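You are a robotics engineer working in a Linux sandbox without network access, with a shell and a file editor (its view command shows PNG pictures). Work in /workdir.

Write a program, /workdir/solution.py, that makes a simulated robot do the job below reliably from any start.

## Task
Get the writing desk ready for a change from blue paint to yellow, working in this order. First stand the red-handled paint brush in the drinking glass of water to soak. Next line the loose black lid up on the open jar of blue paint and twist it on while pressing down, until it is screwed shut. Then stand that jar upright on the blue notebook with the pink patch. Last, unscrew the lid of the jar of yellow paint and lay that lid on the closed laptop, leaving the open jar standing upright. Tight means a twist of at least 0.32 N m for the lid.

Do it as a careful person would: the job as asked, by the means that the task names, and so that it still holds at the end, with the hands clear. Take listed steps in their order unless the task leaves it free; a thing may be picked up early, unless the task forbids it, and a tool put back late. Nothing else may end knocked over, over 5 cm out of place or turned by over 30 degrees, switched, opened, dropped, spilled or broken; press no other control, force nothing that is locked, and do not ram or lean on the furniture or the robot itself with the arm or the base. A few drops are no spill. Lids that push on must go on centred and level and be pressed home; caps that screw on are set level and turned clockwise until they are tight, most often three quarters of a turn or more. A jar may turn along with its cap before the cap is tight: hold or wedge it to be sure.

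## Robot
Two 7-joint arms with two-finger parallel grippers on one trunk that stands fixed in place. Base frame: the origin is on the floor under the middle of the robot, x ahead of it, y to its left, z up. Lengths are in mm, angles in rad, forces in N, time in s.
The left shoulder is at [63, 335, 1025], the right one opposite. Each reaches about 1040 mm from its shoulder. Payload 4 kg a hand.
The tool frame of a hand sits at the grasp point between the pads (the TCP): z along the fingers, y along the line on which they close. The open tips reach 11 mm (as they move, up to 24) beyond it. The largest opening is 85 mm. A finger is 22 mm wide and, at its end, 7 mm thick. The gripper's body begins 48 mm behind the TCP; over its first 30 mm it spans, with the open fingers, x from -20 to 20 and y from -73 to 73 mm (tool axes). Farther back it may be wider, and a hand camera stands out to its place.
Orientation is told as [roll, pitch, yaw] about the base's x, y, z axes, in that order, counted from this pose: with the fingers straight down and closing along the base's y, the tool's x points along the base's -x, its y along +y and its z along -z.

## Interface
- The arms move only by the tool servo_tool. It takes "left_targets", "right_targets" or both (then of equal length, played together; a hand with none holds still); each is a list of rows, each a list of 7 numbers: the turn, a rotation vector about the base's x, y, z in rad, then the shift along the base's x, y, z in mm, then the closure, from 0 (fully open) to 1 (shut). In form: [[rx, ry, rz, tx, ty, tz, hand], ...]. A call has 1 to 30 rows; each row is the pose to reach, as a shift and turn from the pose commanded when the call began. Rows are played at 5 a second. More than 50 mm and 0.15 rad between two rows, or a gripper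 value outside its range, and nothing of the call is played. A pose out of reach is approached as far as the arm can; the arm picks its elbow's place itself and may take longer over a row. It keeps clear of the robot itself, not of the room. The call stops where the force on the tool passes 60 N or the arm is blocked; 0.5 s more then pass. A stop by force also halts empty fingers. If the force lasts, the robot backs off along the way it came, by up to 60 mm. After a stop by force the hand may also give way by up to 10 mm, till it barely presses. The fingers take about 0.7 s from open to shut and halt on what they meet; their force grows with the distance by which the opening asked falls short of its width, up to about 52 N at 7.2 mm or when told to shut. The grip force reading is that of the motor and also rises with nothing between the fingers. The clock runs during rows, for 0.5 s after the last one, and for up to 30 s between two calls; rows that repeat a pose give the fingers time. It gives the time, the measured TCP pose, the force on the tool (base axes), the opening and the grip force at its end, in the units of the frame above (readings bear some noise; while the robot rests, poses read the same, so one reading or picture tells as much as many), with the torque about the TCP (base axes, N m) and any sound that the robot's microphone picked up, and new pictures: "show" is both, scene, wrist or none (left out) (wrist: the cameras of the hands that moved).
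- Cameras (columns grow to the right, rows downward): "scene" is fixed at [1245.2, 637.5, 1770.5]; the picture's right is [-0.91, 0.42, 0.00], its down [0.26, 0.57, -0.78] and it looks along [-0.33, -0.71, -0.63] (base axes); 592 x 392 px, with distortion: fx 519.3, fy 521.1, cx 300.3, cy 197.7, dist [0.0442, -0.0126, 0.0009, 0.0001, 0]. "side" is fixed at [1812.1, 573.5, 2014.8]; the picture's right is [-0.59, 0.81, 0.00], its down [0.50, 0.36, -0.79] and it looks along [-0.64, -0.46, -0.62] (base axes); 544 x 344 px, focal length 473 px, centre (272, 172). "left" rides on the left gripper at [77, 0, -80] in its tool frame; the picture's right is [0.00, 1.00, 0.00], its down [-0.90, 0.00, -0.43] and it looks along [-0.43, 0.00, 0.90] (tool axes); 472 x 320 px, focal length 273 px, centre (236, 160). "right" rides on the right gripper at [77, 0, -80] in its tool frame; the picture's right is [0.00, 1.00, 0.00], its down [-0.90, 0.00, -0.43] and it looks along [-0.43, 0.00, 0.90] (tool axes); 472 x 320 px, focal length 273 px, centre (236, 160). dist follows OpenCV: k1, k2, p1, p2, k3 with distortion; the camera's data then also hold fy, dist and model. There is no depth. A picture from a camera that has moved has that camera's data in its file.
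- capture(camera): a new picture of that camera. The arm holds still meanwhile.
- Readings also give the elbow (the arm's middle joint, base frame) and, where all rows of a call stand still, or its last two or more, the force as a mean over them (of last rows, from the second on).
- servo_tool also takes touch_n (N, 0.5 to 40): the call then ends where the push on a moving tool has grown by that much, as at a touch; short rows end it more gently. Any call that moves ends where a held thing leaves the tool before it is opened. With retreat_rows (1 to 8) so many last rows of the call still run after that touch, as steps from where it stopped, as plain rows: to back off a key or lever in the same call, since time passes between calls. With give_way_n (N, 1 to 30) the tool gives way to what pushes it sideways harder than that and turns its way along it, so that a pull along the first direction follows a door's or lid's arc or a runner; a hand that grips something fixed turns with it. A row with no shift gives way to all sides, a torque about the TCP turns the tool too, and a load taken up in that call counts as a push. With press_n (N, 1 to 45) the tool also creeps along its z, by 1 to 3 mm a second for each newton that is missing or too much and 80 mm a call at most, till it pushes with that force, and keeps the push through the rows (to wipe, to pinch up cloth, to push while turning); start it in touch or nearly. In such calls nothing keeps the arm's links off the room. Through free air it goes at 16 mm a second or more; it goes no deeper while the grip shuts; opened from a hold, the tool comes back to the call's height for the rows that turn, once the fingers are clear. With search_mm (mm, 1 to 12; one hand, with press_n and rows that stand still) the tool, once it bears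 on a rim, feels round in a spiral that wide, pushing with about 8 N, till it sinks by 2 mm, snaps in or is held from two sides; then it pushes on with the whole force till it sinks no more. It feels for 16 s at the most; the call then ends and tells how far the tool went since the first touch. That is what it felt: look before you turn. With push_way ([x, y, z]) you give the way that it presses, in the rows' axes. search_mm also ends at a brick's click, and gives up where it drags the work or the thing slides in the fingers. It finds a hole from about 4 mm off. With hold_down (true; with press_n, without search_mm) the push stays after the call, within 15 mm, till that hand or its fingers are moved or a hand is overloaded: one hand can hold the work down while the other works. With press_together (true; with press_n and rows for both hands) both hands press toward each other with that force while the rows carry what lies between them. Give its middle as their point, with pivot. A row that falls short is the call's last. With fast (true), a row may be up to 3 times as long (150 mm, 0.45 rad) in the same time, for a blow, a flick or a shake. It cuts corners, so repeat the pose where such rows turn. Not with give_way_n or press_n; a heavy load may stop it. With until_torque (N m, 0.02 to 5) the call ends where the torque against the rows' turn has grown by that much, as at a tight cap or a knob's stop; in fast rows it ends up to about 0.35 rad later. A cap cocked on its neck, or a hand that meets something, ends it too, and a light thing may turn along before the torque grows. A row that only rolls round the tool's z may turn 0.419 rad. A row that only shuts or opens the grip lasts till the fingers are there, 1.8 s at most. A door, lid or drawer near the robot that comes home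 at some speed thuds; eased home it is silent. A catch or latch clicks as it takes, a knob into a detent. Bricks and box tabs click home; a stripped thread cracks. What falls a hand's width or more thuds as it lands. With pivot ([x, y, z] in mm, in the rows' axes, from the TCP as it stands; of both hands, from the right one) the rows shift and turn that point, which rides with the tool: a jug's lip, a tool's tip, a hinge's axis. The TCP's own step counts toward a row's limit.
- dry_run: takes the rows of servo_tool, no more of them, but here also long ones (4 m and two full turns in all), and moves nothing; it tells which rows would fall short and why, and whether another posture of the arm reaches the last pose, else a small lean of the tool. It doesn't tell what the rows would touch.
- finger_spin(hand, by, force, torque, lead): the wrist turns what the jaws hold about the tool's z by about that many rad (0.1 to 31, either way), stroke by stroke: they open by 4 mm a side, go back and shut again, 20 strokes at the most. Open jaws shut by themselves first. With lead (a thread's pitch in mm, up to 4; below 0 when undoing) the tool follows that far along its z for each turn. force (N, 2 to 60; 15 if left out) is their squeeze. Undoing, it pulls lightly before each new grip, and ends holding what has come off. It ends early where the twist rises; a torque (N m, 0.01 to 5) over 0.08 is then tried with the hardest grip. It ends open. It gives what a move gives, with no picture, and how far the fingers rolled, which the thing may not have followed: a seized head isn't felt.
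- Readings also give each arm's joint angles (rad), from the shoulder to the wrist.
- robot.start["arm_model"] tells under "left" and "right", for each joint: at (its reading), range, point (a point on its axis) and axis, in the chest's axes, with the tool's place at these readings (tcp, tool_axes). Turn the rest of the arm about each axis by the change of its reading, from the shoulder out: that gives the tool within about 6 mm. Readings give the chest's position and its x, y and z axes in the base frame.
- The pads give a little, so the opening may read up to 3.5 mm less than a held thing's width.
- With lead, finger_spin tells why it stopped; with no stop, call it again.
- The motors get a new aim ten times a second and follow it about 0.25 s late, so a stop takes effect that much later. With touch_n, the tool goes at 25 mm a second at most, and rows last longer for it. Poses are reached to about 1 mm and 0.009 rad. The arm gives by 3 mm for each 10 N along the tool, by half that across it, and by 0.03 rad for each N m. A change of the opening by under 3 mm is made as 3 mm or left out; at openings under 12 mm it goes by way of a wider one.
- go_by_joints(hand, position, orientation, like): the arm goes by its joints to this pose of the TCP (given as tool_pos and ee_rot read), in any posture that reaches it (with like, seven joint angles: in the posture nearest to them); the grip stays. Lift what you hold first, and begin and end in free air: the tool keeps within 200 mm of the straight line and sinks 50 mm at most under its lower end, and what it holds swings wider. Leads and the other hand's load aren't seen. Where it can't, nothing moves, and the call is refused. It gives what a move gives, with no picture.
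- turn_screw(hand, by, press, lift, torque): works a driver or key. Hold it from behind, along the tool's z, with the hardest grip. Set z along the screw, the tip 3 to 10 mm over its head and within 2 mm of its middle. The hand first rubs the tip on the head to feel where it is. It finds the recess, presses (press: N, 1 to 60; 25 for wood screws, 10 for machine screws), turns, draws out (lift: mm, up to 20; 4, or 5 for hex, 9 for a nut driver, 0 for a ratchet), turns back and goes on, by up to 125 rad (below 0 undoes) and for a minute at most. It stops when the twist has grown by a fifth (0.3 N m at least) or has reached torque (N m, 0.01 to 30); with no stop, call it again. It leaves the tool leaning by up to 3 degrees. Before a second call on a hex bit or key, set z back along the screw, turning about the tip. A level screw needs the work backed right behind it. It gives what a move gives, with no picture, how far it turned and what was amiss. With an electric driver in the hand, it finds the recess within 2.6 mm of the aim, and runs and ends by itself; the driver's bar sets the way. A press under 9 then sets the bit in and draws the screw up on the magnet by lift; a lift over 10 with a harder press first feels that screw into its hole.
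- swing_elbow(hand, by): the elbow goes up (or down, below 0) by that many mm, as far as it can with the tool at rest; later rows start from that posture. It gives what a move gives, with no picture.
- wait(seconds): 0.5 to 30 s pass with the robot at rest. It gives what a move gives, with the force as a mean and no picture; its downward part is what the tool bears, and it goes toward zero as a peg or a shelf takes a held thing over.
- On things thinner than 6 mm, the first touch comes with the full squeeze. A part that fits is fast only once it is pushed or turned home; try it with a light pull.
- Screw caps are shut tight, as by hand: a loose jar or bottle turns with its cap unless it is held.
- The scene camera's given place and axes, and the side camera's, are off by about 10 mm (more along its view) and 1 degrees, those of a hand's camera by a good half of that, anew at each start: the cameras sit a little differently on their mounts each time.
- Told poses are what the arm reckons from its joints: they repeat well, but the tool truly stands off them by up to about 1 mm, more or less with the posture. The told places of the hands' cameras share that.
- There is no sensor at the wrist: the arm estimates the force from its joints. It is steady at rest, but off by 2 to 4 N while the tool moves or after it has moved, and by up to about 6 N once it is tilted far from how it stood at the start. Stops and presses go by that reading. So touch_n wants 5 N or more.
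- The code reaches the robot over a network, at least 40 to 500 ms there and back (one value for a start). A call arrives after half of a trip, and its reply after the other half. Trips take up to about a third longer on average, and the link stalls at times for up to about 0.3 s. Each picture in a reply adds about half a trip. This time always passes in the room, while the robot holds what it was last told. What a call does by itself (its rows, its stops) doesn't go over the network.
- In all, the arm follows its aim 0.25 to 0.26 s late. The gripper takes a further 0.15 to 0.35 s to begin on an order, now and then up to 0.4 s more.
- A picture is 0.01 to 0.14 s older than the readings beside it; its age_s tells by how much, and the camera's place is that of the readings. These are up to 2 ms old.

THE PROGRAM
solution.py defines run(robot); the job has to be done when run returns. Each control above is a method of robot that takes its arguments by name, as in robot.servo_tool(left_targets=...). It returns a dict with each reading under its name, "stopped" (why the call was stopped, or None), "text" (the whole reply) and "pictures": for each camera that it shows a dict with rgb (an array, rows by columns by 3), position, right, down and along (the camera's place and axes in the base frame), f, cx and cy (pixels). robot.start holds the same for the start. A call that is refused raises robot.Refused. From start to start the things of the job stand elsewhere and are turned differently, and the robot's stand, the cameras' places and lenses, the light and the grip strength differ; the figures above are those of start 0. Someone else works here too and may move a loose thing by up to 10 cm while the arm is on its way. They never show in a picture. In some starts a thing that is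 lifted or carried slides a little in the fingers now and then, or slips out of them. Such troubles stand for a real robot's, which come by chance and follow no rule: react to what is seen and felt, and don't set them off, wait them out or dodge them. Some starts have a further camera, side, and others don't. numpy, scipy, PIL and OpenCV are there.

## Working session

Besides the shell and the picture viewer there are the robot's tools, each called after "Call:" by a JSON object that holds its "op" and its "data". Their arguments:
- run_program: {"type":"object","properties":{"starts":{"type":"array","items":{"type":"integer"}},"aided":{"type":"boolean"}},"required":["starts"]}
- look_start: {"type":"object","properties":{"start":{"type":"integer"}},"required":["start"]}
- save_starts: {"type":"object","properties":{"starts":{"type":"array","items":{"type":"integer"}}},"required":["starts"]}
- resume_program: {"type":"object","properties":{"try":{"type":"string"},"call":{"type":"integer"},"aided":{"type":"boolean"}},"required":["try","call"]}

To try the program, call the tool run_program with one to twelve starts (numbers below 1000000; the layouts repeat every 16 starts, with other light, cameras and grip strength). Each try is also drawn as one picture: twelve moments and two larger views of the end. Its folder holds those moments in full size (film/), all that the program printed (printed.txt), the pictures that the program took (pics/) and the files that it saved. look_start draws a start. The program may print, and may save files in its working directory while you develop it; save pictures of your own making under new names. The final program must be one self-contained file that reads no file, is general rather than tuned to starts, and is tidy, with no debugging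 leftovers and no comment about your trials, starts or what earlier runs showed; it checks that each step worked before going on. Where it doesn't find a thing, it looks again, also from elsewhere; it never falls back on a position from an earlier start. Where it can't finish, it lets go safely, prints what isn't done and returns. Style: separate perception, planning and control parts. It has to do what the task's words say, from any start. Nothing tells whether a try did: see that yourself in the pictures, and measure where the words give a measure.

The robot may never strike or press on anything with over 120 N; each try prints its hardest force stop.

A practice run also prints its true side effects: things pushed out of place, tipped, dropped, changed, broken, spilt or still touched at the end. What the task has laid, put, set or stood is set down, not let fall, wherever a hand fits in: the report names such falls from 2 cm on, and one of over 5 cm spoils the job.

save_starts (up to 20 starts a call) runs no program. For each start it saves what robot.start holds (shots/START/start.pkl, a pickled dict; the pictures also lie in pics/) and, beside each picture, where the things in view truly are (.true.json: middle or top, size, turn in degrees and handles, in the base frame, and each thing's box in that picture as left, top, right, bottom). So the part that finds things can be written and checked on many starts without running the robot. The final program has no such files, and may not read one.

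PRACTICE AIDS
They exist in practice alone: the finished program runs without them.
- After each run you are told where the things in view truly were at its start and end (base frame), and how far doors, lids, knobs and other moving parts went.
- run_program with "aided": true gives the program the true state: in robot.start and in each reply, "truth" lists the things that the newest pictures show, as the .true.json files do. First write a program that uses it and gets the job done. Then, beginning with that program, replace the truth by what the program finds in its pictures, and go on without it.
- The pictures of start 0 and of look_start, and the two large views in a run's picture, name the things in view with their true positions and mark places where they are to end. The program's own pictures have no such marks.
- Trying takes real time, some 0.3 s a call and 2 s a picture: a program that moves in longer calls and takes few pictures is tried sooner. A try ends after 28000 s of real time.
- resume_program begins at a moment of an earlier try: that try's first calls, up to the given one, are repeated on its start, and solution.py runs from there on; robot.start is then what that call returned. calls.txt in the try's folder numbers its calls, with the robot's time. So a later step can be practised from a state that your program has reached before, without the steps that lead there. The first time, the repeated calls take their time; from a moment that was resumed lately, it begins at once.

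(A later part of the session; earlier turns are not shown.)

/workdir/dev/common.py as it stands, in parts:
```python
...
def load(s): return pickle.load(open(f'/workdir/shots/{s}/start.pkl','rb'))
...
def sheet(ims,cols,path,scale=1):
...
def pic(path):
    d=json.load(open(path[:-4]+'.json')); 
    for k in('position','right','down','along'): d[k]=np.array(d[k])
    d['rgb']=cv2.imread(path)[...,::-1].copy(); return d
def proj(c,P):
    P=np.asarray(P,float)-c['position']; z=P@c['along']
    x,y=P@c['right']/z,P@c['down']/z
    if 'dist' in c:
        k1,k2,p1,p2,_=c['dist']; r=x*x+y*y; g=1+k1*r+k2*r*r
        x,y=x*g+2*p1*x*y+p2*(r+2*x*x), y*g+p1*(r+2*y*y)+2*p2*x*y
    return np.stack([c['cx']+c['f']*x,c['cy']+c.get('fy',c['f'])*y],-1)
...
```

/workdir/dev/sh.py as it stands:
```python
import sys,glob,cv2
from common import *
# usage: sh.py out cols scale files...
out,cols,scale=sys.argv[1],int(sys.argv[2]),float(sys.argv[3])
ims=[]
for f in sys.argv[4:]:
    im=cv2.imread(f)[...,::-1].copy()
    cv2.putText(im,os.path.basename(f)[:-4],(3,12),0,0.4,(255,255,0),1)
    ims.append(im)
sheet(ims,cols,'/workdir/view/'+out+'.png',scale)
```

View /workdir/view/a.png

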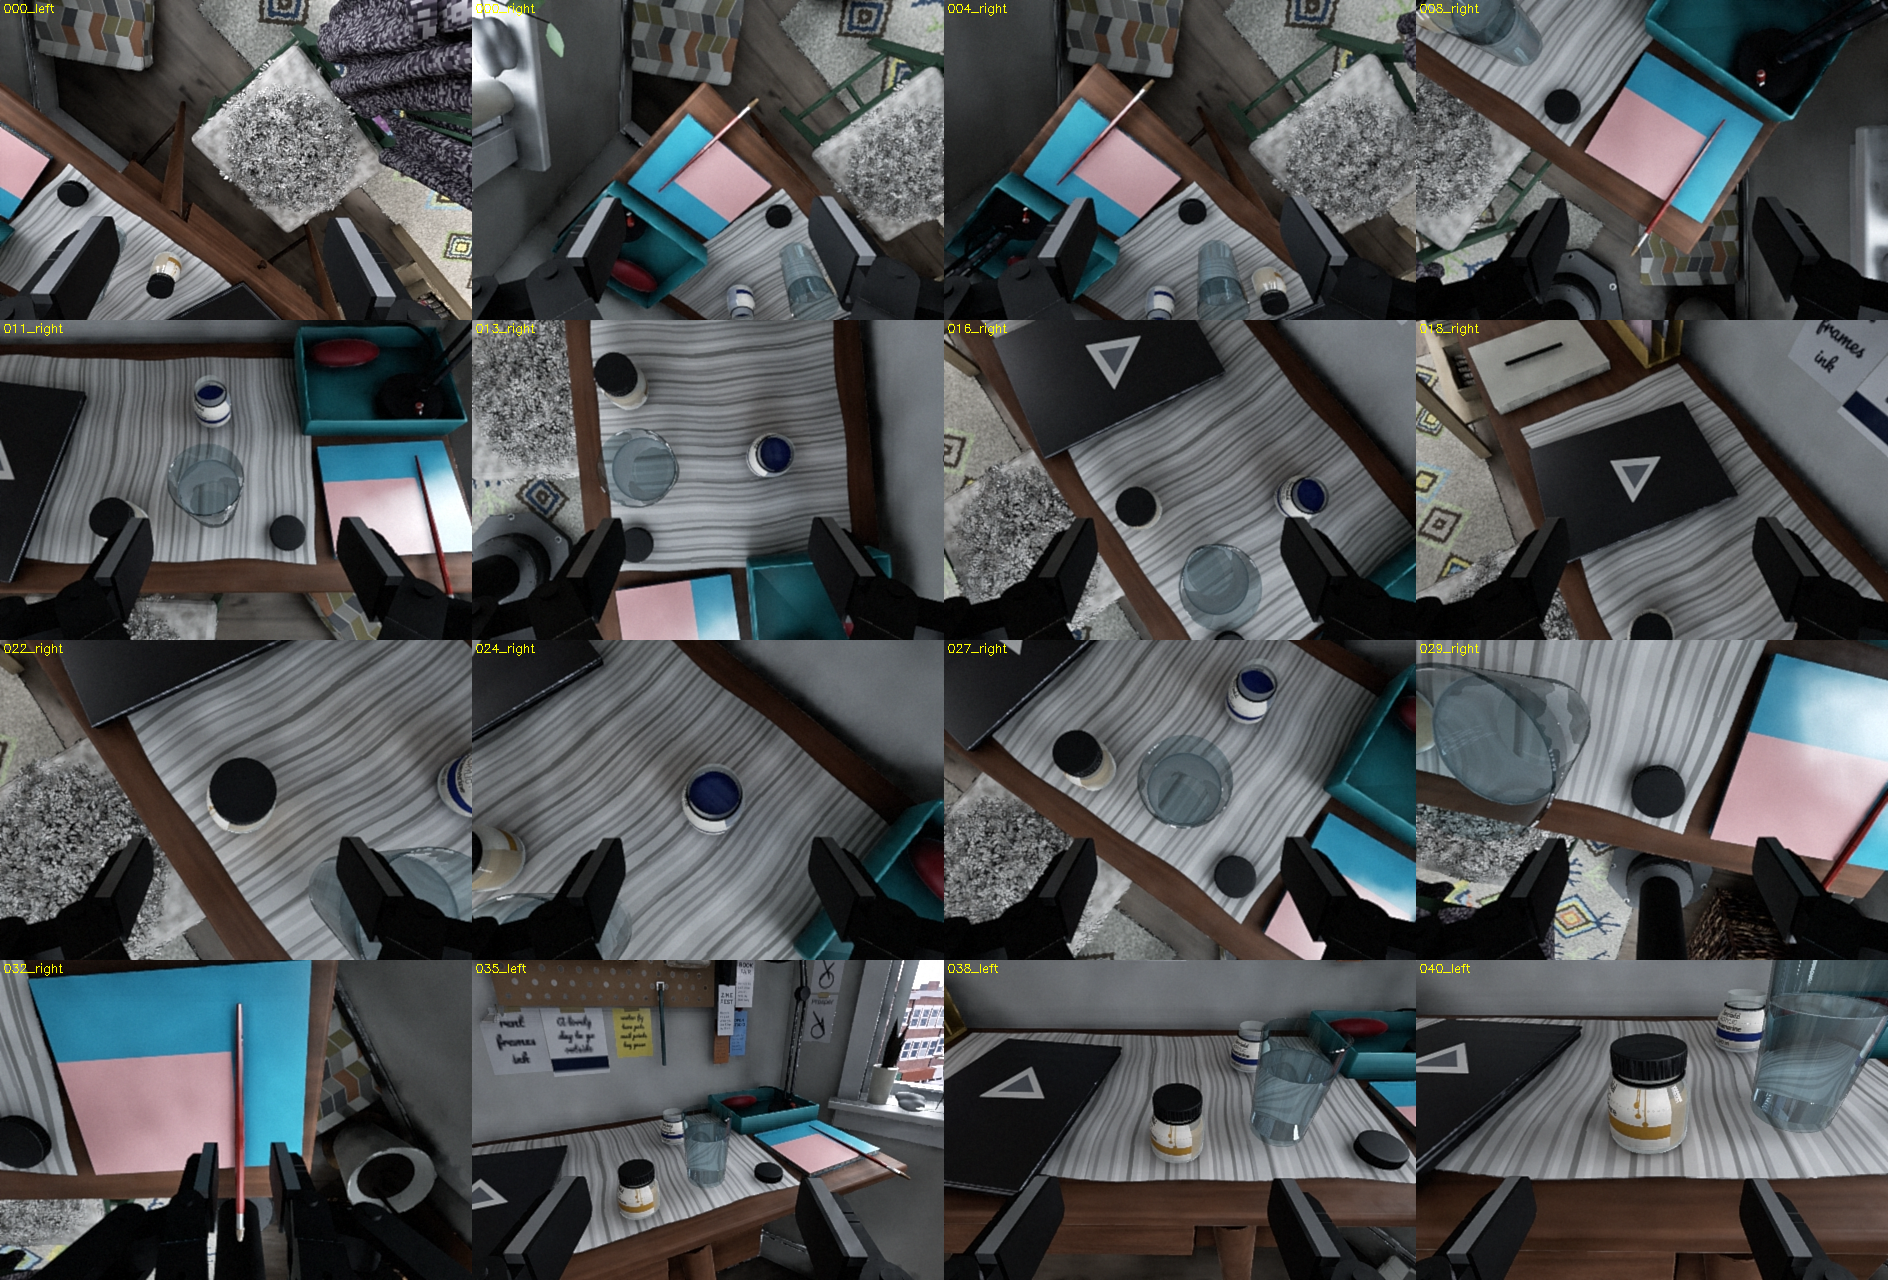

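View /workdir/start0/pics/000_scene.png

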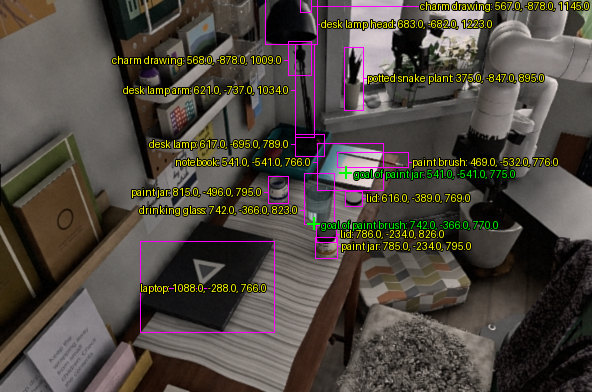

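Call:
{"op": "run_program", "data": {"starts": [112,131,150,167,186,204,221,239], "aided": true}}

```text
start 112: the program ran to its end; ended at 61 s after 32 calls; force stops 0; side effects: none; picture: runs/010_start112/film.png
truly, at the start (base frame, mm): paint brush middle [469.0, -532.0, 776.0], turned -135.0 degrees; water glass top [742.0, -366.0, 770.0], turned 94.0 degrees; paint jar middle [815.0, -496.0, 795.0], turned -139.0 degrees; notebook middle [541.0, -541.0, 766.0], turned 138.0 degrees; paint jar middle [785.0, -234.0, 795.0], turned 135.0 degrees; laptop middle [1088.0, -288.0, 766.0], turned 46.0 degrees; knitted scarf middle [349.0, 177.0, 699.0], its own corners [[333.0, 95.0, 504.0], [515.0, 234.0, 557.0], [347.0, 238.0, 382.0], [291.0, 152.0, 388.0]], 12% lying open
truly, at the end (base frame, mm): paint brush middle [469.0, -532.0, 776.0], turned -135.0 degrees; water glass top [742.0, -366.0, 770.0], turned 94.0 degrees; paint jar middle [815.0, -496.0, 795.0], turned -139.0 degrees; notebook middle [541.0, -541.0, 766.0], turned 138.0 degrees; paint jar middle [785.0, -234.0, 795.0], turned 135.0 degrees; laptop middle [1088.0, -288.0, 766.0], turned 46.0 degrees; lid middle [786.0, -234.0, 826.0], turned 135.0 degrees; drinking glass middle [742.0, -366.0, 823.0], turned 94.0 degrees; lid middle [616.0, -389.0, 769.0], turned 134.0 degrees; woven desk mat middle [934.0, -276.0, 761.0], its own corners [[1313.0, -157.0, 761.0], [1058.0, 103.0, 761.0], [558.0, -386.0, 761.0], [812.0, -645.0, 761.0]], 100% lying open; writing desk drawer middle [988.0, -136.0, 669.0], slid to 0.0 (shut 0.0, open 270.0); laptop lid middle [1089.0, -290.0, 775.0], turned to -0.0 degrees (shut 0.0, open 105.0); fleece seat pad middle [664.0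, 67.0, 471.0]; desk lamp arm middle [621.0, -737.0, 1034.0], turned to -0.3 degrees (shut -10.0, open 80.0); desk lamp head middle [683.0, -682.0, 1223.0], turned to 0.0 degrees (shut -50.0, open 10.0); desk lamp switch middle [598.0, -670.0, 795.0], turned to -0.0 degrees (shut 0.0, open 50.0)
truly, parts that move: desk lamp arm turns from -10 (shut) to 80 (open) degrees: -0.3 at the start, -0.3 to -0.3 on the way, -0.3 at the end; desk lamp head turns from -50 (shut) to 10 (open) degrees: 0 at the start, 0 to 0 on the way, 0 at the end; desk lamp switch turns from 0 (shut) to 50 (open) degrees: -0 at the start, -0 to -0 on the way, -0 at the end; binder clip jaw turns from 0 (shut) to 30 (open) degrees: -0 at the start, -0 to -0 on the way, -0 at the end; binder clip jaw turns from 0 (shut) to 30 (open) degrees: -0 at the start, -0 to -0 on the way, -0 at the end; binder clip jaw turns from 0 (shut) to 30 (open) degrees: -0 at the start, -0 to -0 on the way, -0 at the end; binder clip jaw turns from 0 (shut) to 30 (open) degrees: -0 at the start, -0 to -0 on the way, -0 at the end; binder clip jaw turns from 0 (shut) to 30 (open) degrees: -0 at the start, -0 to -0 on the way, -0 at the end
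[-0.356, 0.675, -0.572, 2.005, 0.956, -0.787, -0.204]

start 131: the program ran to its end; ended at 48 s after 32 calls; force stops 0; side effects: none; picture: runs/010_start131/film.png
truly, at the start (base frame, mm): paint brush middle [433.0, -497.0, 776.0], turned -135.0 degrees; water glass top [825.0, -371.0, 770.0], turned -179.0 degrees; paint jar middle [675.0, -250.0, 795.0], turned 116.0 degrees; notebook middle [506.0, -506.0, 766.0], turned 138.0 degrees; paint jar middle [750.0, -199.0, 795.0], turned 135.0 degrees; laptop middle [1048.0, -127.0, 766.0], turned -52.0 degrees; desk lamp arm middle [586.0, -702.0, 1034.0], turned to -0.3 degrees (shut -10.0, open 80.0); charm drawing middle [533.0, -843.0, 1009.0], turned 171.0 degrees; desk lamp head middle [648.0, -646.0, 1223.0], turned to 0.0 degrees (shut -50.0, open 10.0); desk lamp switch middle [562.0, -634.0, 795.0], turned to -0.0 degrees (shut 0.0, open 50.0); charm drawing middle [532.0, -843.0, 1145.0], turned 171.0 degrees; potted snake plant middle [340.0, -812.0, 895.0], turned 135.0 degrees; desk lamp middle [582.0, -660.0, 789.0], turned 135.0 degrees; fair pass middle [742.0, -706.0, 1220.0], turned -135.0 degrees; desk tray middle [650.0, -644.0, 783.0], turned 135.0 degrees; stone middle [269.0, -778.0, 807.0], turned 171.0 degrees
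truly, at the end (base frame, mm): paint brush middle [433.0, -497.0, 776.0], turned -135.0 degrees; water glass top [825.0, -371.0, 770.0], turned -179.0 degrees; paint jar middle [675.0, -250.0, 795.0], turned 116.0 degrees; notebook middle [506.0, -506.0, 766.0], turned 138.0 degrees; paint jar middle [750.0, -199.0, 795.0], turned 135.0 degrees; laptop middle [1048.0, -127.0, 766.0], turned -52.0 degrees; lid middle [751.0, -199.0, 826.0], turned 135.0 degrees; lid middle [581.0, -354.0, 769.0], turned 134.0 degrees; woven desk mat middle [899.0, -241.0, 761.0], its own corners [[1278.0, -122.0, 761.0], [1023.0, 138.0, 761.0], [523.0, -351.0, 761.0], [777.0, -610.0, 761.0]], 100% lying open; drinking glass middle [825.0, -371.0, 823.0], turned -179.0 degrees; writing desk drawer middle [952.0, -101.0, 669.0], slid to 0.0 (shut 0.0, open 270.0); desk lamp arm middle [586.0, -702.0, 1034.0], turned to -0.3 degrees (shut -10.0, open 80.0); laptop lid middle [1046.0, -129.0, 775.0], turned to -0.0 degrees (shut 0.0, open 105.0); desk lamp head middle [648.0, -646.0, 1223.0], turned to 0.0 degrees (shut -50.0, open 10.0); fleece seat pad middle [629.0, 102.0, 471.0]; desk lamp switch middle [562.0, -634.0, 795.0], turned to -0.0 degrees (shut 0.0, open 50.0)
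truly, parts that move: desk lamp arm turns from -10 (shut) to 80 (open) degrees: -0.3 at the start, -0.3 to -0.3 on the way, -0.3 at the end; desk lamp head turns from -50 (shut) to 10 (open) degrees: 0 at the start, 0 to 0 on the way, 0 at the end; desk lamp switch turns from 0 (shut) to 50 (open) degrees: -0 at the start, -0 to -0 on the way, -0 at the end; binder clip jaw turns from 0 (shut) to 30 (open) degrees: -0 at the start, -0 to -0 on the way, -0 at the end; binder clip jaw turns from 0 (shut) to 30 (open) degrees: -0 at the start, -0 to -0 on the way, -0 at the end; binder clip jaw turns from 0 (shut) to 30 (open) degrees: -0 at the start, -0 to -0 on the way, -0 at the end; writing desk drawer slides from 0 (shut) to 270 (open) mm: 0 at the start, 0 to 0 on the way, 0 at the end; laptop lid turns from 0 (shut) to 105 (open) degrees: -0 at the start, -0 to -0 on the way, -0 at the end
[-0.354, 0.681, -0.564, 2.0, 0.969, -0.799, -0.211]

start 150: the program ran to its end; ended at 66 s after 32 calls; force stops 0; side effects: none; picture: runs/010_start150/film.png
truly, at the start (base frame, mm): paint brush middle [469.0, -532.0, 776.0], turned -135.0 degrees; water glass top [773.0, -496.0, 770.0], turned -15.0 degrees; paint jar middle [729.0, -351.0, 795.0], turned 154.0 degrees; notebook middle [541.0, -541.0, 766.0], turned 138.0 degrees; paint jar middle [785.0, -234.0, 795.0], turned 135.0 degrees; laptop middle [1006.0, -129.0, 766.0], turned 52.0 degrees; desk lamp arm middle [621.0, -737.0, 1034.0], turned to -0.3 degrees (shut -10.0, open 80.0); desk lamp head middle [683.0, -682.0, 1223.0], turned to 0.0 degrees (shut -50.0, open 10.0); charm drawing middle [567.0, -878.0, 1145.0], turned 171.0 degrees; charm drawing middle [568.0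, -878.0, 1009.0], turned 171.0 degrees; potted snake plant middle [375.0, -847.0, 895.0], turned 135.0 degrees; desk lamp switch middle [598.0, -670.0, 795.0], turned to -0.0 degrees (shut 0.0, open 50.0); stone middle [305.0, -813.0, 807.0], turned 171.0 degrees; fair pass middle [763.0, -728.0, 1285.0], turned -135.0 degrees; fair pass middle [777.0, -742.0, 1220.0], turned -135.0 degrees; desk lamp middle [617.0, -695.0, 789.0], turned 135.0 degrees
truly, at the end (base frame, mm): paint brush middle [469.0, -532.0, 776.0], turned -135.0 degrees; water glass top [773.0, -496.0, 770.0], turned -15.0 degrees; paint jar middle [729.0, -351.0, 795.0], turned 154.0 degrees; notebook middle [541.0, -541.0, 766.0], turned 138.0 degrees; paint jar middle [785.0, -234.0, 795.0], turned 135.0 degrees; laptop middle [1006.0, -129.0, 766.0], turned 52.0 degrees; lid middle [786.0, -234.0, 826.0], turned 135.0 degrees; lid middle [616.0, -389.0, 769.0], turned 134.0 degrees; woven desk mat middle [934.0, -276.0, 761.0], its own corners [[1313.0, -157.0, 761.0], [1058.0, 103.0, 761.0], [558.0, -386.0, 761.0], [812.0, -645.0, 761.0]], 100% lying open; laptop lid middle [1008.0, -131.0, 775.0], turned to -0.0 degrees (shut 0.0, open 105.0); writing desk drawer middle [988.0, -136.0, 669.0], slid to 0.0 (shut 0.0, open 270.0); drinking glass middle [773.0, -496.0, 823.0], turned -15.0 degrees; fleece seat pad middle [664.0, 67.0, 471.0]; desk lamp arm middle [621.0, -737.0, 1034.0], turned to -0.3 degrees (shut -10.0, open 80.0); desk lamp head middle [683.0, -682.0, 1223.0], turned to 0.0 degrees (shut -50.0, open 10.0); desk lamp switch middle [598.0, -670.0, 795.0], turned to -0.0 degrees (shut 0.0, open 50.0)
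truly, parts that move: desk lamp arm turns from -10 (shut) to 80 (open) degrees: -0.3 at the start, -0.3 to -0.3 on the way, -0.3 at the end; desk lamp head turns from -50 (shut) to 10 (open) degrees: 0 at the start, 0 to 0 on the way, 0 at the end; desk lamp switch turns from 0 (shut) to 50 (open) degrees: -0 at the start, -0 to -0 on the way, -0 at the end; binder clip jaw turns from 0 (shut) to 30 (open) degrees: -0 at the start, -0 to -0 on the way, -0 at the end; binder clip jaw turns from 0 (shut) to 30 (open) degrees: -0 at the start, -0 to -0 on the way, -0 at the end; binder clip jaw turns from 0 (shut) to 30 (open) degrees: -0 at the start, -0 to -0 on the way, -0 at the end; binder clip jaw turns from 0 (shut) to 30 (open) degrees: -0 at the start, -0 to -0 on the way, -0 at the end; binder clip jaw turns from 0 (shut) to 30 (open) degrees: -0 at the start, -0 to -0 on the way, -0 at the end
[-0.353, 0.677, -0.565, 2.004, 0.962, -0.792, -0.211]

start 167: the program ran to its end; ended at 50 s after 32 calls; force stops 0; side effects: none; picture: runs/010_start167/film.png
truly, at the start (base frame, mm): paint brush middle [469.0, -532.0, 776.0], turned -135.0 degrees; water glass top [717.0, -436.0, 770.0], turned -21.0 degrees; paint jar middle [653.0, -311.0, 795.0], turned -152.0 degrees; notebook middle [541.0, -541.0, 766.0], turned 138.0 degrees; paint jar middle [785.0, -234.0, 795.0], turned 135.0 degrees; laptop middle [996.0, -317.0, 766.0], turned 53.0 degrees; knitted scarf middle [349.0, 177.0, 699.0], its own corners [[333.0, 95.0, 504.0], [515.0, 234.0, 557.0], [347.0, 238.0, 382.0], [291.0, 152.0, 388.0]], 12% lying open; desk lamp arm middle [621.0, -737.0, 1034.0], turned to -0.3 degrees (shut -10.0, open 80.0); desk lamp head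 middle [683.0, -682.0, 1223.0], turned to 0.0 degrees (shut -50.0, open 10.0); potted snake plant middle [375.0, -847.0, 895.0], turned 135.0 degrees; window planter middle [106.0, -762.0, 915.0], turned 171.0 degrees; stone middle [305.0, -813.0, 807.0], turned 171.0 degrees; lid middle [615.0, -389.0, 769.0], turned 135.0 degrees; desk lamp switch middle [598.0, -670.0, 795.0], turned to -0.0 degrees (shut 0.0, open 50.0)
truly, at the end (base frame, mm): paint brush middle [469.0, -532.0, 776.0], turned -135.0 degrees; water glass top [717.0, -436.0, 770.0], turned -21.0 degrees; paint jar middle [653.0, -311.0, 795.0], turned -152.0 degrees; notebook middle [541.0, -541.0, 766.0], turned 138.0 degrees; paint jar middle [785.0, -234.0, 795.0], turned 135.0 degrees; laptop middle [996.0, -317.0, 766.0], turned 53.0 degrees; lid middle [786.0, -234.0, 826.0], turned 135.0 degrees; lid middle [615.0, -389.0, 769.0], turned 135.0 degrees; woven desk mat middle [934.0, -276.0, 761.0], its own corners [[1313.0, -157.0, 761.0], [1058.0, 103.0, 761.0], [557.0, -386.0, 761.0], [812.0, -645.0, 761.0]], 100% lying open; drinking glass middle [717.0, -435.0, 823.0], turned -21.0 degrees; writing desk drawer middle [988.0, -136.0, 669.0], slid to 0.0 (shut 0.0, open 270.0); laptop lid middle [998.0, -319.0, 775.0], turned to -0.0 degrees (shut 0.0, open 105.0); fleece seat pad middle [664.0, 67.0, 471.0]; desk lamp arm middle [621.0, -737.0, 1034.0], turned to -0.3 degrees (shut -10.0, open 80.0); desk lamp head middle [683.0, -682.0, 1223.0], turned to 0.0 degrees (shut -50.0, open 10.0)
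truly, parts that move: desk lamp arm turns from -10 (shut) to 80 (open) degrees: -0.3 at the start, -0.3 to -0.3 on the way, -0.3 at the end; desk lamp head turns from -50 (shut) to 10 (open) degrees: 0 at the start, 0 to 0 on the way, 0 at the end; desk lamp switch turns from 0 (shut) to 50 (open) degrees: -0 at the start, -0 to -0 on the way, -0 at the end; binder clip jaw turns from 0 (shut) to 30 (open) degrees: -0 at the start, -0 to -0 on the way, -0 at the end; binder clip jaw turns from 0 (shut) to 30 (open) degrees: -0 at the start, -0 to -0 on the way, -0 at the end; binder clip jaw turns from 0 (shut) to 30 (open) degrees: -0 at the start, -0 to -0 on the way, -0 at the end; binder clip jaw turns from 0 (shut) to 30 (open) degrees: -0 at the start, -0 to -0 on the way, -0 at the end; binder clip jaw turns from 0 (shut) to 30 (open) degrees: -0 at the start, -0 to -0 on the way, -0 at the end
[-0.356, 0.677, -0.565, 2.0, 0.972, -0.791, -0.218]

start 186: the program ran to its end; ended at 49 s after 32 calls; force stops 0; side effects: none; picture: runs/010_start186/film.png
truly, at the start (base frame, mm): paint brush middle [469.0, -532.0, 776.0], turned -135.0 degrees; water glass top [914.0, -375.0, 770.0], turned 160.0 degrees; paint jar middle [740.0, -367.0, 795.0], turned -153.0 degrees; notebook middle [541.0, -541.0, 766.0], turned 138.0 degrees; paint jar middle [786.0, -234.0, 795.0], turned 135.0 degrees; laptop middle [1119.0, -180.0, 766.0], turned -60.0 degrees; desk lamp arm middle [621.0, -737.0, 1034.0], turned to -0.3 degrees (shut -10.0, open 80.0); desk lamp head middle [683.0, -682.0, 1223.0], turned to 0.0 degrees (shut -50.0, open 10.0); desk lamp switch middle [598.0, -670.0, 795.0], turned to -0.0 degrees (shut 0.0, open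 50.0); charm drawing middle [568.0, -878.0, 1009.0], turned 171.0 degrees; charm drawing middle [567.0, -878.0, 1145.0], turned 171.0 degrees; desk lamp middle [617.0, -695.0, 789.0], turned 135.0 degrees; potted snake plant middle [375.0, -847.0, 895.0], turned 135.0 degrees; desk tray middle [686.0, -679.0, 783.0], turned 135.0 degrees; fair pass middle [777.0, -742.0, 1220.0], turned -135.0 degrees; lid middle [616.0, -389.0, 768.0], turned 134.0 degrees
truly, at the end (base frame, mm): paint brush middle [469.0, -532.0, 776.0], turned -135.0 degrees; water glass top [914.0, -375.0, 770.0], turned 160.0 degrees; paint jar middle [740.0, -367.0, 795.0], turned -153.0 degrees; notebook middle [541.0, -541.0, 766.0], turned 138.0 degrees; paint jar middle [786.0, -234.0, 795.0], turned 135.0 degrees; laptop middle [1119.0, -180.0, 766.0], turned -60.0 degrees; lid middle [786.0, -235.0, 826.0], turned 135.0 degrees; lid middle [616.0, -389.0, 768.0], turned 134.0 degrees; woven desk mat middle [934.0, -276.0, 761.0], its own corners [[1313.0, -157.0, 761.0], [1058.0, 103.0, 761.0], [559.0, -386.0, 761.0], [812.0, -645.0, 761.0]], 100% lying open; drinking glass middle [914.0, -375.0, 823.0], turned 160.0 degrees; writing desk drawer middle [988.0, -136.0, 669.0], slid to 0.0 (shut 0.0, open 270.0); fleece seat pad middle [664.0, 67.0, 471.0]; laptop lid middle [1118.0, -181.0, 775.0], turned to -0.0 degrees (shut 0.0, open 105.0); desk lamp arm middle [621.0, -737.0, 1034.0], turned to -0.3 degrees (shut -10.0, open 80.0); desk lamp head middle [683.0, -682.0, 1223.0], turned to 0.0 degrees (shut -50.0, open 10.0)
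truly, parts that move: desk lamp arm turns from -10 (shut) to 80 (open) degrees: -0.3 at the start, -0.3 to -0.3 on the way, -0.3 at the end; desk lamp head turns from -50 (shut) to 10 (open) degrees: 0 at the start, 0 to 0 on the way, 0 at the end; desk lamp switch turns from 0 (shut) to 50 (open) degrees: -0 at the start, -0 to -0 on the way, -0 at the end; binder clip jaw turns from 0 (shut) to 30 (open) degrees: -0 at the start, -0 to -0 on the way, -0 at the end; binder clip jaw turns from 0 (shut) to 30 (open) degrees: -0 at the start, -0 to -0 on the way, -0 at the end; binder clip jaw turns from 0 (shut) to 30 (open) degrees: -0 at the start, -0 to -0 on the way, -0 at the end; binder clip jaw turns from 0 (shut) to 30 (open) degrees: -0 at the start, -0 to -0 on the way, -0 at the end; binder clip jaw turns from 0 (shut) to 30 (open) degrees: -0 at the start, -0 to -0 on the way, -0 at the end
[-0.367, 0.682, -0.583, 1.998, 0.972, -0.78, -0.211]

start 204: the program ran to its end; ended at 46 s after 32 calls; force stops 0; side effects: none; picture: runs/010_start204/film.png
truly, at the start (base frame, mm): paint brush middle [469.0, -532.0, 776.0], turned -135.0 degrees; water glass top [795.0, -489.0, 770.0], turned 68.0 degrees; paint jar middle [712.0, -301.0, 795.0], turned -48.0 degrees; notebook middle [541.0, -541.0, 766.0], turned 138.0 degrees; paint jar middle [785.0, -234.0, 795.0], turned 135.0 degrees; laptop middle [1077.0, -141.0, 766.0], turned 47.0 degrees; desk lamp arm middle [621.0, -737.0, 1034.0], turned to -0.3 degrees (shut -10.0, open 80.0); desk lamp head middle [683.0, -682.0, 1223.0], turned to 0.0 degrees (shut -50.0, open 10.0); desk lamp switch middle [598.0, -670.0, 795.0], turned to -0.0 degrees (shut 0.0, open 50.0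); lid middle [616.0, -389.0, 769.0], turned 134.0 degrees; charm drawing middle [567.0, -878.0, 1145.0], turned 171.0 degrees; charm drawing middle [568.0, -878.0, 1009.0], turned 171.0 degrees; potted snake plant middle [375.0, -847.0, 895.0], turned 135.0 degrees; desk lamp middle [617.0, -695.0, 789.0], turned 135.0 degrees; fair pass middle [763.0, -728.0, 1285.0], turned -135.0 degrees; fair pass middle [777.0, -742.0, 1220.0], turned -135.0 degrees
truly, at the end (base frame, mm): paint brush middle [469.0, -532.0, 776.0], turned -135.0 degrees; water glass top [795.0, -489.0, 770.0], turned 68.0 degrees; paint jar middle [712.0, -301.0, 795.0], turned -48.0 degrees; notebook middle [541.0, -541.0, 766.0], turned 138.0 degrees; paint jar middle [785.0, -234.0, 795.0], turned 135.0 degrees; laptop middle [1077.0, -141.0, 766.0], turned 47.0 degrees; lid middle [786.0, -234.0, 826.0], turned 135.0 degrees; lid middle [616.0, -389.0, 769.0], turned 134.0 degrees; woven desk mat middle [934.0, -276.0, 761.0], its own corners [[1313.0, -157.0, 761.0], [1058.0, 103.0, 761.0], [558.0, -386.0, 761.0], [812.0, -645.0, 761.0]], 100% lying open; writing desk drawer middle [988.0, -136.0, 669.0], slid to 0.0 (shut 0.0, open 270.0); drinking glass middle [796.0, -489.0, 823.0], turned 68.0 degrees; laptop lid middle [1078.0, -142.0, 775.0], turned to -0.0 degrees (shut 0.0, open 105.0); fleece seat pad middle [664.0, 67.0, 471.0]; desk lamp arm middle [621.0, -737.0, 1034.0], turned to -0.3 degrees (shut -10.0, open 80.0); desk lamp head middle [683.0, -682.0, 1223.0], turned to 0.0 degrees (shut -50.0, open 10.0)
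truly, parts that move: desk lamp arm turns from -10 (shut) to 80 (open) degrees: -0.3 at the start, -0.3 to -0.3 on the way, -0.3 at the end; desk lamp head turns from -50 (shut) to 10 (open) degrees: 0 at the start, 0 to 0 on the way, 0 at the end; desk lamp switch turns from 0 (shut) to 50 (open) degrees: -0 at the start, -0 to -0 on the way, -0 at the end; binder clip jaw turns from 0 (shut) to 30 (open) degrees: -0 at the start, -0 to -0 on the way, -0 at the end; binder clip jaw turns from 0 (shut) to 30 (open) degrees: -0 at the start, -0 to -0 on the way, -0 at the end; binder clip jaw turns from 0 (shut) to 30 (open) degrees: -0 at the start, -0 to -0 on the way, -0 at the end; writing desk drawer slides from 0 (shut) to 270 (open) mm: 0 at the start, 0 to 0 on the way, 0 at the end; laptop lid turns from 0 (shut) to 105 (open) degrees: -0 at the start, -0 to -0 on the way, -0 at the end
[-0.36, 0.677, -0.574, 1.998, 0.976, -0.78, -0.22]

start 221: the program ran to its end; ended at 54 s after 32 calls; force stops 0; side effects: none; picture: runs/010_start221/film.png
truly, at the start (base frame, mm): paint brush middle [504.0, -497.0, 776.0], turned -135.0 degrees; water glass top [832.0, -457.0, 770.0], turned 35.0 degrees; paint jar middle [868.0, -256.0, 795.0], turned -49.0 degrees; notebook middle [576.0, -506.0, 766.0], turned 138.0 degrees; paint jar middle [821.0, -198.0, 795.0], turned 135.0 degrees; laptop middle [1040.0, -141.0, 766.0], turned 136.0 degrees; desk lamp arm middle [657.0, -702.0, 1034.0], turned to -0.3 degrees (shut -10.0, open 80.0); potted snake plant middle [410.0, -812.0, 895.0], turned 135.0 degrees; charm drawing middle [603.0, -843.0, 1009.0], turned 171.0 degrees; charm drawing middle [602.0, -843.0, 1145.0], turned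 171.0 degrees; desk lamp head middle [719.0, -646.0, 1223.0], turned to 0.0 degrees (shut -50.0, open 10.0); desk lamp switch middle [633.0, -634.0, 795.0], turned to -0.0 degrees (shut 0.0, open 50.0); stone middle [340.0, -778.0, 807.0], turned 171.0 degrees; desk lamp middle [653.0, -660.0, 789.0], turned 135.0 degrees; charm drawing middle [601.0, -843.0, 1284.0], turned 171.0 degrees; fair pass middle [812.0, -706.0, 1220.0], turned -135.0 degrees
truly, at the end (base frame, mm): paint brush middle [504.0, -497.0, 776.0], turned -135.0 degrees; water glass top [832.0, -457.0, 770.0], turned 35.0 degrees; paint jar middle [868.0, -256.0, 795.0], turned -49.0 degrees; notebook middle [576.0, -506.0, 766.0], turned 138.0 degrees; paint jar middle [821.0, -198.0, 795.0], turned 135.0 degrees; laptop middle [1040.0, -141.0, 766.0], turned 136.0 degrees; lid middle [821.0, -199.0, 826.0], turned 135.0 degrees; lid middle [651.0, -354.0, 769.0], turned 135.0 degrees; woven desk mat middle [969.0, -241.0, 761.0], its own corners [[1349.0, -122.0, 761.0], [1094.0, 138.0, 761.0], [593.0, -350.0, 761.0], [848.0, -610.0, 761.0]], 100% lying open; laptop lid middle [1042.0, -139.0, 775.0], turned to -0.0 degrees (shut 0.0, open 105.0); writing desk drawer middle [1023.0, -101.0, 669.0], slid to 0.0 (shut 0.0, open 270.0); drinking glass middle [832.0, -457.0, 823.0], turned 35.0 degrees; desk lamp arm middle [657.0, -702.0, 1034.0], turned to -0.3 degrees (shut -10.0, open 80.0); fleece seat pad middle [699.0, 102.0, 471.0]; desk lamp head middle [719.0, -646.0, 1223.0], turned to 0.0 degrees (shut -50.0, open 10.0)
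truly, parts that move: desk lamp arm turns from -10 (shut) to 80 (open) degrees: -0.3 at the start, -0.3 to -0.3 on the way, -0.3 at the end; desk lamp head turns from -50 (shut) to 10 (open) degrees: 0 at the start, 0 to 0 on the way, 0 at the end; desk lamp switch turns from 0 (shut) to 50 (open) degrees: -0 at the start, -0 to -0 on the way, -0 at the end; binder clip jaw turns from 0 (shut) to 30 (open) degrees: -0 at the start, -0 to -0 on the way, -0 at the end; binder clip jaw turns from 0 (shut) to 30 (open) degrees: -0 at the start, -0 to -0 on the way, -0 at the end; binder clip jaw turns from 0 (shut) to 30 (open) degrees: -0 at the start, -0 to -0 on the way, -0 at the end; binder clip jaw turns from 0 (shut) to 30 (open) degrees: -0 at the start, -0 to -0 on the way, -0 at the end; binder clip jaw turns from 0 (shut) to 30 (open) degrees: -0 at the start, -0 to -0 on the way, -0 at the end
[-0.351, 0.675, -0.562, 2.002, 0.969, -0.791, -0.223]
SHORT right [ 677. -369.  915.] 3 None [-0.01, 0.841, 0.145, 0.995, -0.113, 1.311, -0.389]

start 239: the program ran to its end; ended at 44 s after 32 calls; force stops 0; side effects: none; picture: runs/010_start239/film.png
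truly, at the start (base frame, mm): paint brush middle [504.0, -497.0, 776.0], turned -135.0 degrees; water glass top [830.0, -445.0, 770.0], turned -127.0 degrees; paint jar middle [752.0, -317.0, 795.0], turned -34.0 degrees; notebook middle [576.0, -506.0, 766.0], turned 138.0 degrees; paint jar middle [821.0, -198.0, 795.0], turned 135.0 degrees; laptop middle [1061.0, -293.0, 766.0], turned -135.0 degrees; desk lamp arm middle [657.0, -702.0, 1034.0], turned to -0.3 degrees (shut -10.0, open 80.0); desk lamp head middle [719.0, -646.0, 1223.0], turned to 0.0 degrees (shut -50.0, open 10.0); lid middle [651.0, -353.0, 769.0], turned 135.0 degrees; desk lamp switch middle [633.0, -634.0, 795.0], turned to -0.0 degrees (shut 0.0, open 50.0); knitted scarf middle [385.0, 213.0, 699.0], its own corners [[368.0, 130.0, 504.0], [550.0, 269.0, 557.0], [382.0, 273.0, 382.0], [326.0, 187.0, 388.0]], 12% lying open; potted snake plant middle [410.0, -812.0, 895.0], turned 135.0 degrees; desk lamp middle [653.0, -660.0, 789.0], turned 135.0 degrees; charm drawing middle [602.0, -843.0, 1145.0], turned 171.0 degrees; charm drawing middle [603.0, -843.0, 1009.0], turned 171.0 degrees
truly, at the end (base frame, mm): paint brush middle [504.0, -497.0, 776.0], turned -135.0 degrees; water glass top [830.0, -445.0, 770.0], turned -127.0 degrees; paint jar middle [752.0, -317.0, 795.0], turned -34.0 degrees; notebook middle [576.0, -506.0, 766.0], turned 138.0 degrees; paint jar middle [821.0, -198.0, 795.0], turned 135.0 degrees; laptop middle [1061.0, -293.0, 766.0], turned -135.0 degrees; lid middle [821.0, -199.0, 826.0], turned 135.0 degrees; lid middle [651.0, -353.0, 769.0], turned 135.0 degrees; woven desk mat middle [969.0, -241.0, 761.0], its own corners [[1349.0, -122.0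, 761.0], [1094.0, 138.0, 761.0], [593.0, -350.0, 761.0], [848.0, -610.0, 761.0]], 100% lying open; writing desk drawer middle [1023.0, -101.0, 669.0], slid to 0.0 (shut 0.0, open 270.0); drinking glass middle [830.0, -445.0, 823.0], turned -127.0 degrees; laptop lid middle [1059.0, -291.0, 775.0], turned to -0.0 degrees (shut 0.0, open 105.0); desk lamp arm middle [657.0, -702.0, 1034.0], turned to -0.3 degrees (shut -10.0, open 80.0); fleece seat pad middle [699.0, 102.0, 471.0]; desk lamp head middle [719.0, -646.0, 1223.0], turned to 0.0 degrees (shut -50.0, open 10.0)
truly, parts that move: desk lamp arm turns from -10 (shut) to 80 (open) degrees: -0.3 at the start, -0.3 to -0.3 on the way, -0.3 at the end; desk lamp head turns from -50 (shut) to 10 (open) degrees: 0 at the start, 0 to 0 on the way, 0 at the end; desk lamp switch turns from 0 (shut) to 50 (open) degrees: -0 at the start, -0 to -0 on the way, -0 at the end; binder clip jaw turns from 0 (shut) to 30 (open) degrees: -0 at the start, -0 to -0 on the way, -0 at the end; binder clip jaw turns from 0 (shut) to 30 (open) degrees: -0 at the start, -0 to -0 on the way, -0 at the end; binder clip jaw turns from 0 (shut) to 30 (open) degrees: -0 at the start, -0 to -0 on the way, -0 at the end; binder clip jaw turns from 0 (shut) to 30 (open) degrees: -0 at the start, -0 to -0 on the way, -0 at the end; binder clip jaw turns from 0 (shut) to 30 (open) degrees: -0 at the start, -0 to -0 on the way, -0 at the end
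[-0.351, 0.675, -0.564, 2.005, 0.958, -0.794, -0.209]
SHORT right [ 774. -396. 1056.] 3 None [-0.166, 0.855, 0.26, 0.614, -0.571, 1.449, 1.016]
```

```bash
cd /workdir/dev; F=""; for d in ../runs/010_start*; do F="$F $(ls $d/pics/*right.png | sed -n '4p;6p')"; done; python3 sh.py a 4 1 $F
```

```text
(no output)
```

View /workdir/view/a.png

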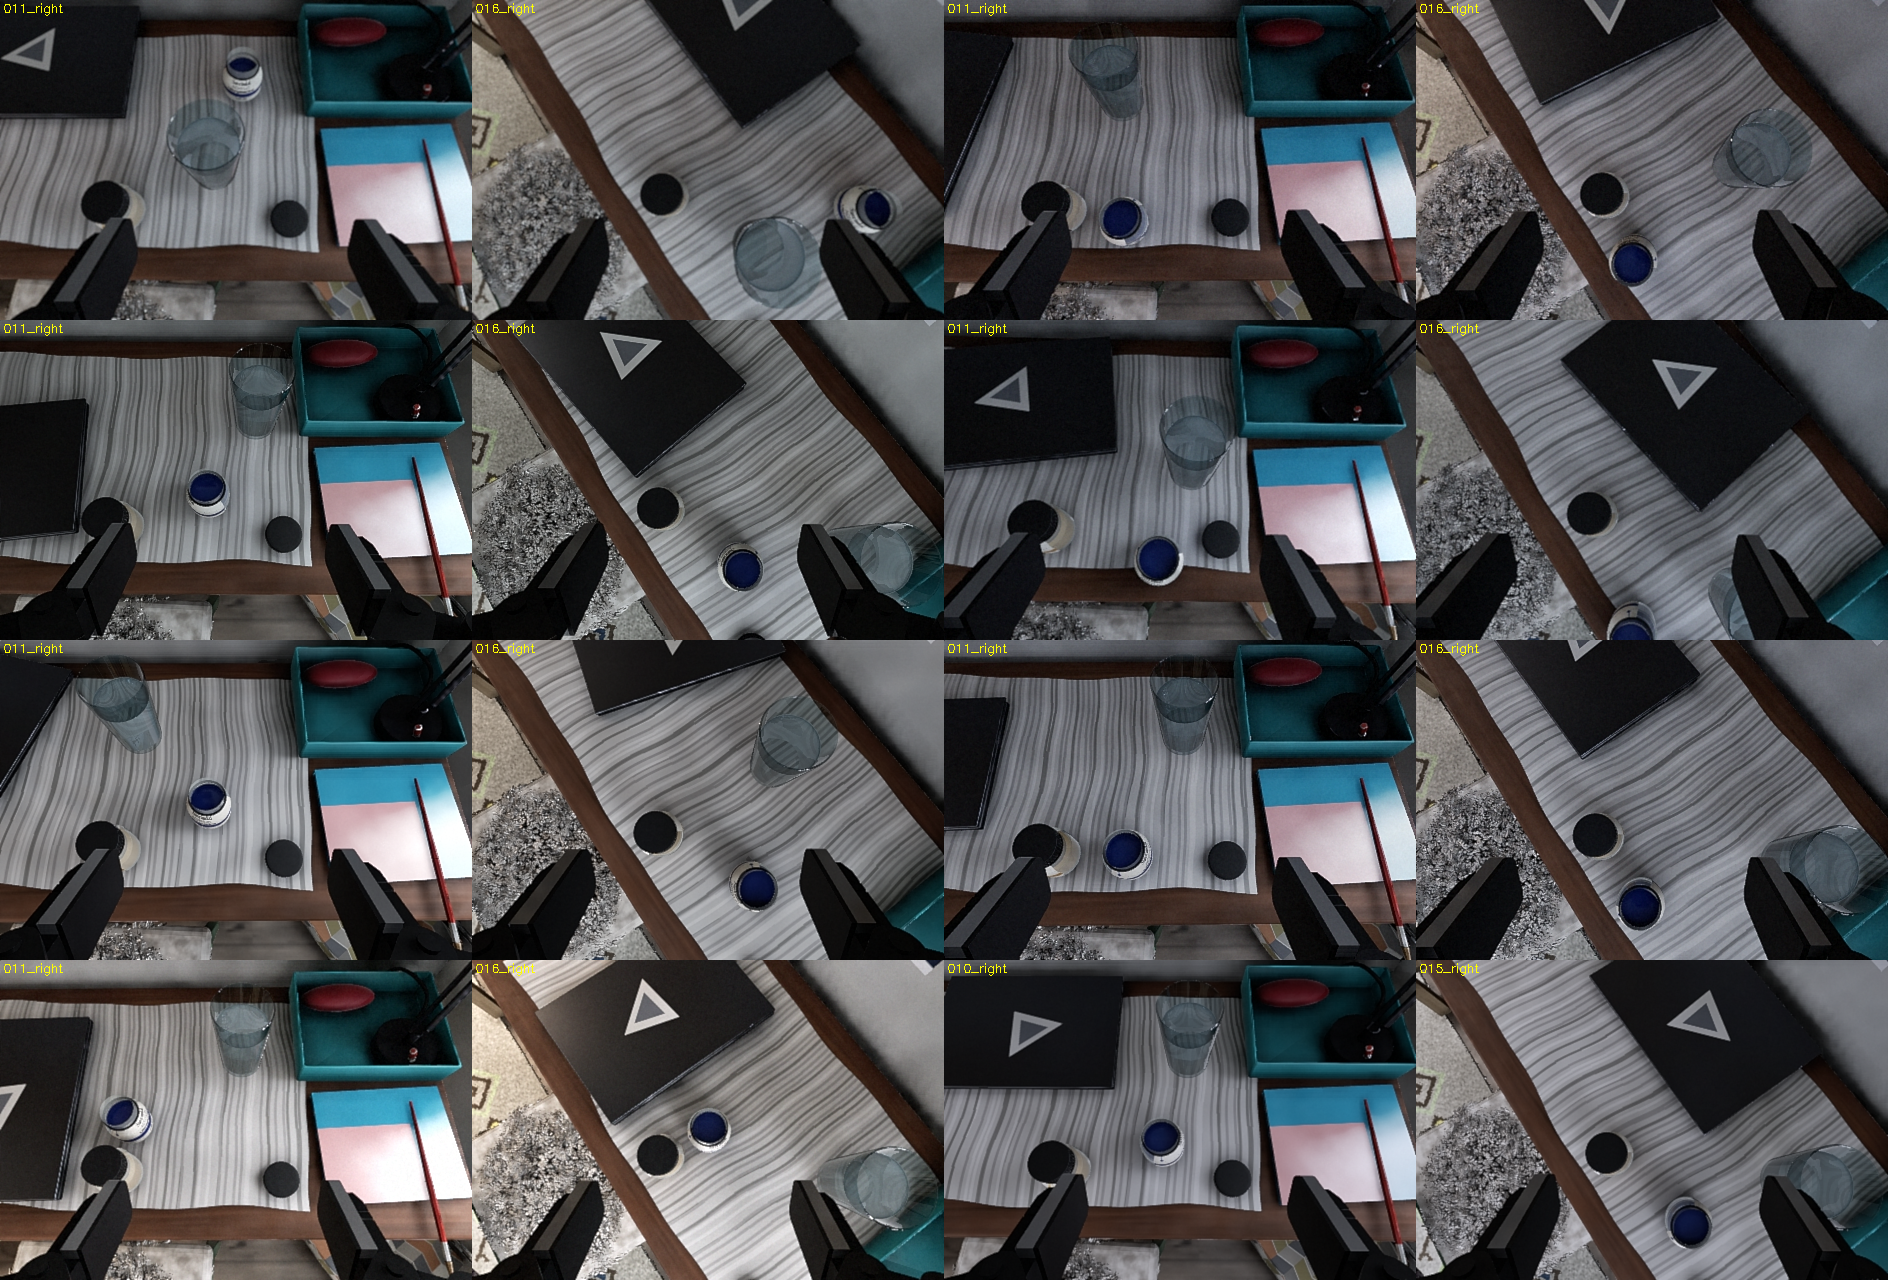

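```bash
cd /workdir/dev; cat > ds.py <<'E'
from common import *
def dataset(d):
    D=pickle.load(open(d+'/data.pkl','rb')); fs=[f for f in sorted(glob.glob(d+'/pics/*.png')) if '/000_' not in f]
    shots=[dict(tag=t,side=s,w=w,pic=pic(f),file=f) for (t,s,w,_),f in zip(D['data'],fs)]
    T=[t for x in D['data'] for t in x[3]]
    def find(n,f=lambda t:True): return [t for t in T if t['name']==n and f(t)][-1]
    tr=dict(blue=find('paint jar',lambda t:abs(t['yaw']-135)>.5),yellow=find('paint jar',lambda t:abs(t['yaw']-135)<=.5),lid=find('lid',lambda t:t['centre'][2]<790),cap=find('lid',lambda t:t['centre'][2]>790),glass=find('drinking glass'),laptop=find('laptop'),notebook=find('notebook'),brush=find('paint brush'))
    start={k:pic(f'{d}/pics/000_{k}.png') for k in('left','right','scene')}
    return dict(shots=shots,truth=tr,corner=D['corner'],start=start,name=d.split('start')[-1])
ALL=lambda:[dataset(d) for d in sorted(glob.glob('/workdir/runs/009_*')+glob.glob('/workdir/runs/010_*'))]
E
python3 - <<'E'
from ds import *
A=ALL(); print(A[1]['truth']['brush'],A[1]['truth']['glass'],A[1]['truth']['laptop'],A[1]['truth']['notebook'])
ims=[]
for D in A[:6]:
    for tag,key,r in(('blue','blue',55),('yellow','yellow',60),('glass','glass',75),('lid','lid',45),('hold','yellow',75)):
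        c=[s for s in D['shots'] if s['tag']==tag][0]['pic']; u,v=proj(c,D['truth'][key]['centre']).astype(int)
        im=cv2.copyMakeBorder(c['rgb'],99,99,99,99,0)[v+99-r:v+99+r,u+99-r:u+99+r]
        ims.append(cv2.resize(im,(260,260),interpolation=cv2.INTER_CUBIC))
sheet([ims[i*5+j] for j in range(5) for i in range(6)],6,'../view/a.png')
E
```

```text
{'name': 'paint brush', 'centre': [469.0, -532.0, 776.0], 'size': [9.0, 8.0, 240.0], 'yaw': -135.0, 'tilt': 90, 'foot_top_z': [772.0, 780.0]} {'name': 'drinking glass', 'centre': [742.0, -366.0, 823.0], 'size': [84.0, 82.0, 125.0], 'yaw': 94.0, 'tilt': 0, 'foot_top_z': [761.0, 886.0]} {'name': 'laptop', 'centre': [1088.0, -288.0, 766.0], 'size': [310.0, 220.0, 10.0], 'yaw': 46.0, 'tilt': 0, 'foot_top_z': [761.0, 772.0]} {'name': 'notebook', 'centre': [541.0, -541.0, 766.0], 'size': [170.0, 200.0, 12.0], 'yaw': 138.0, 'tilt': 0, 'foot_top_z': [760.0, 772.0]}
```

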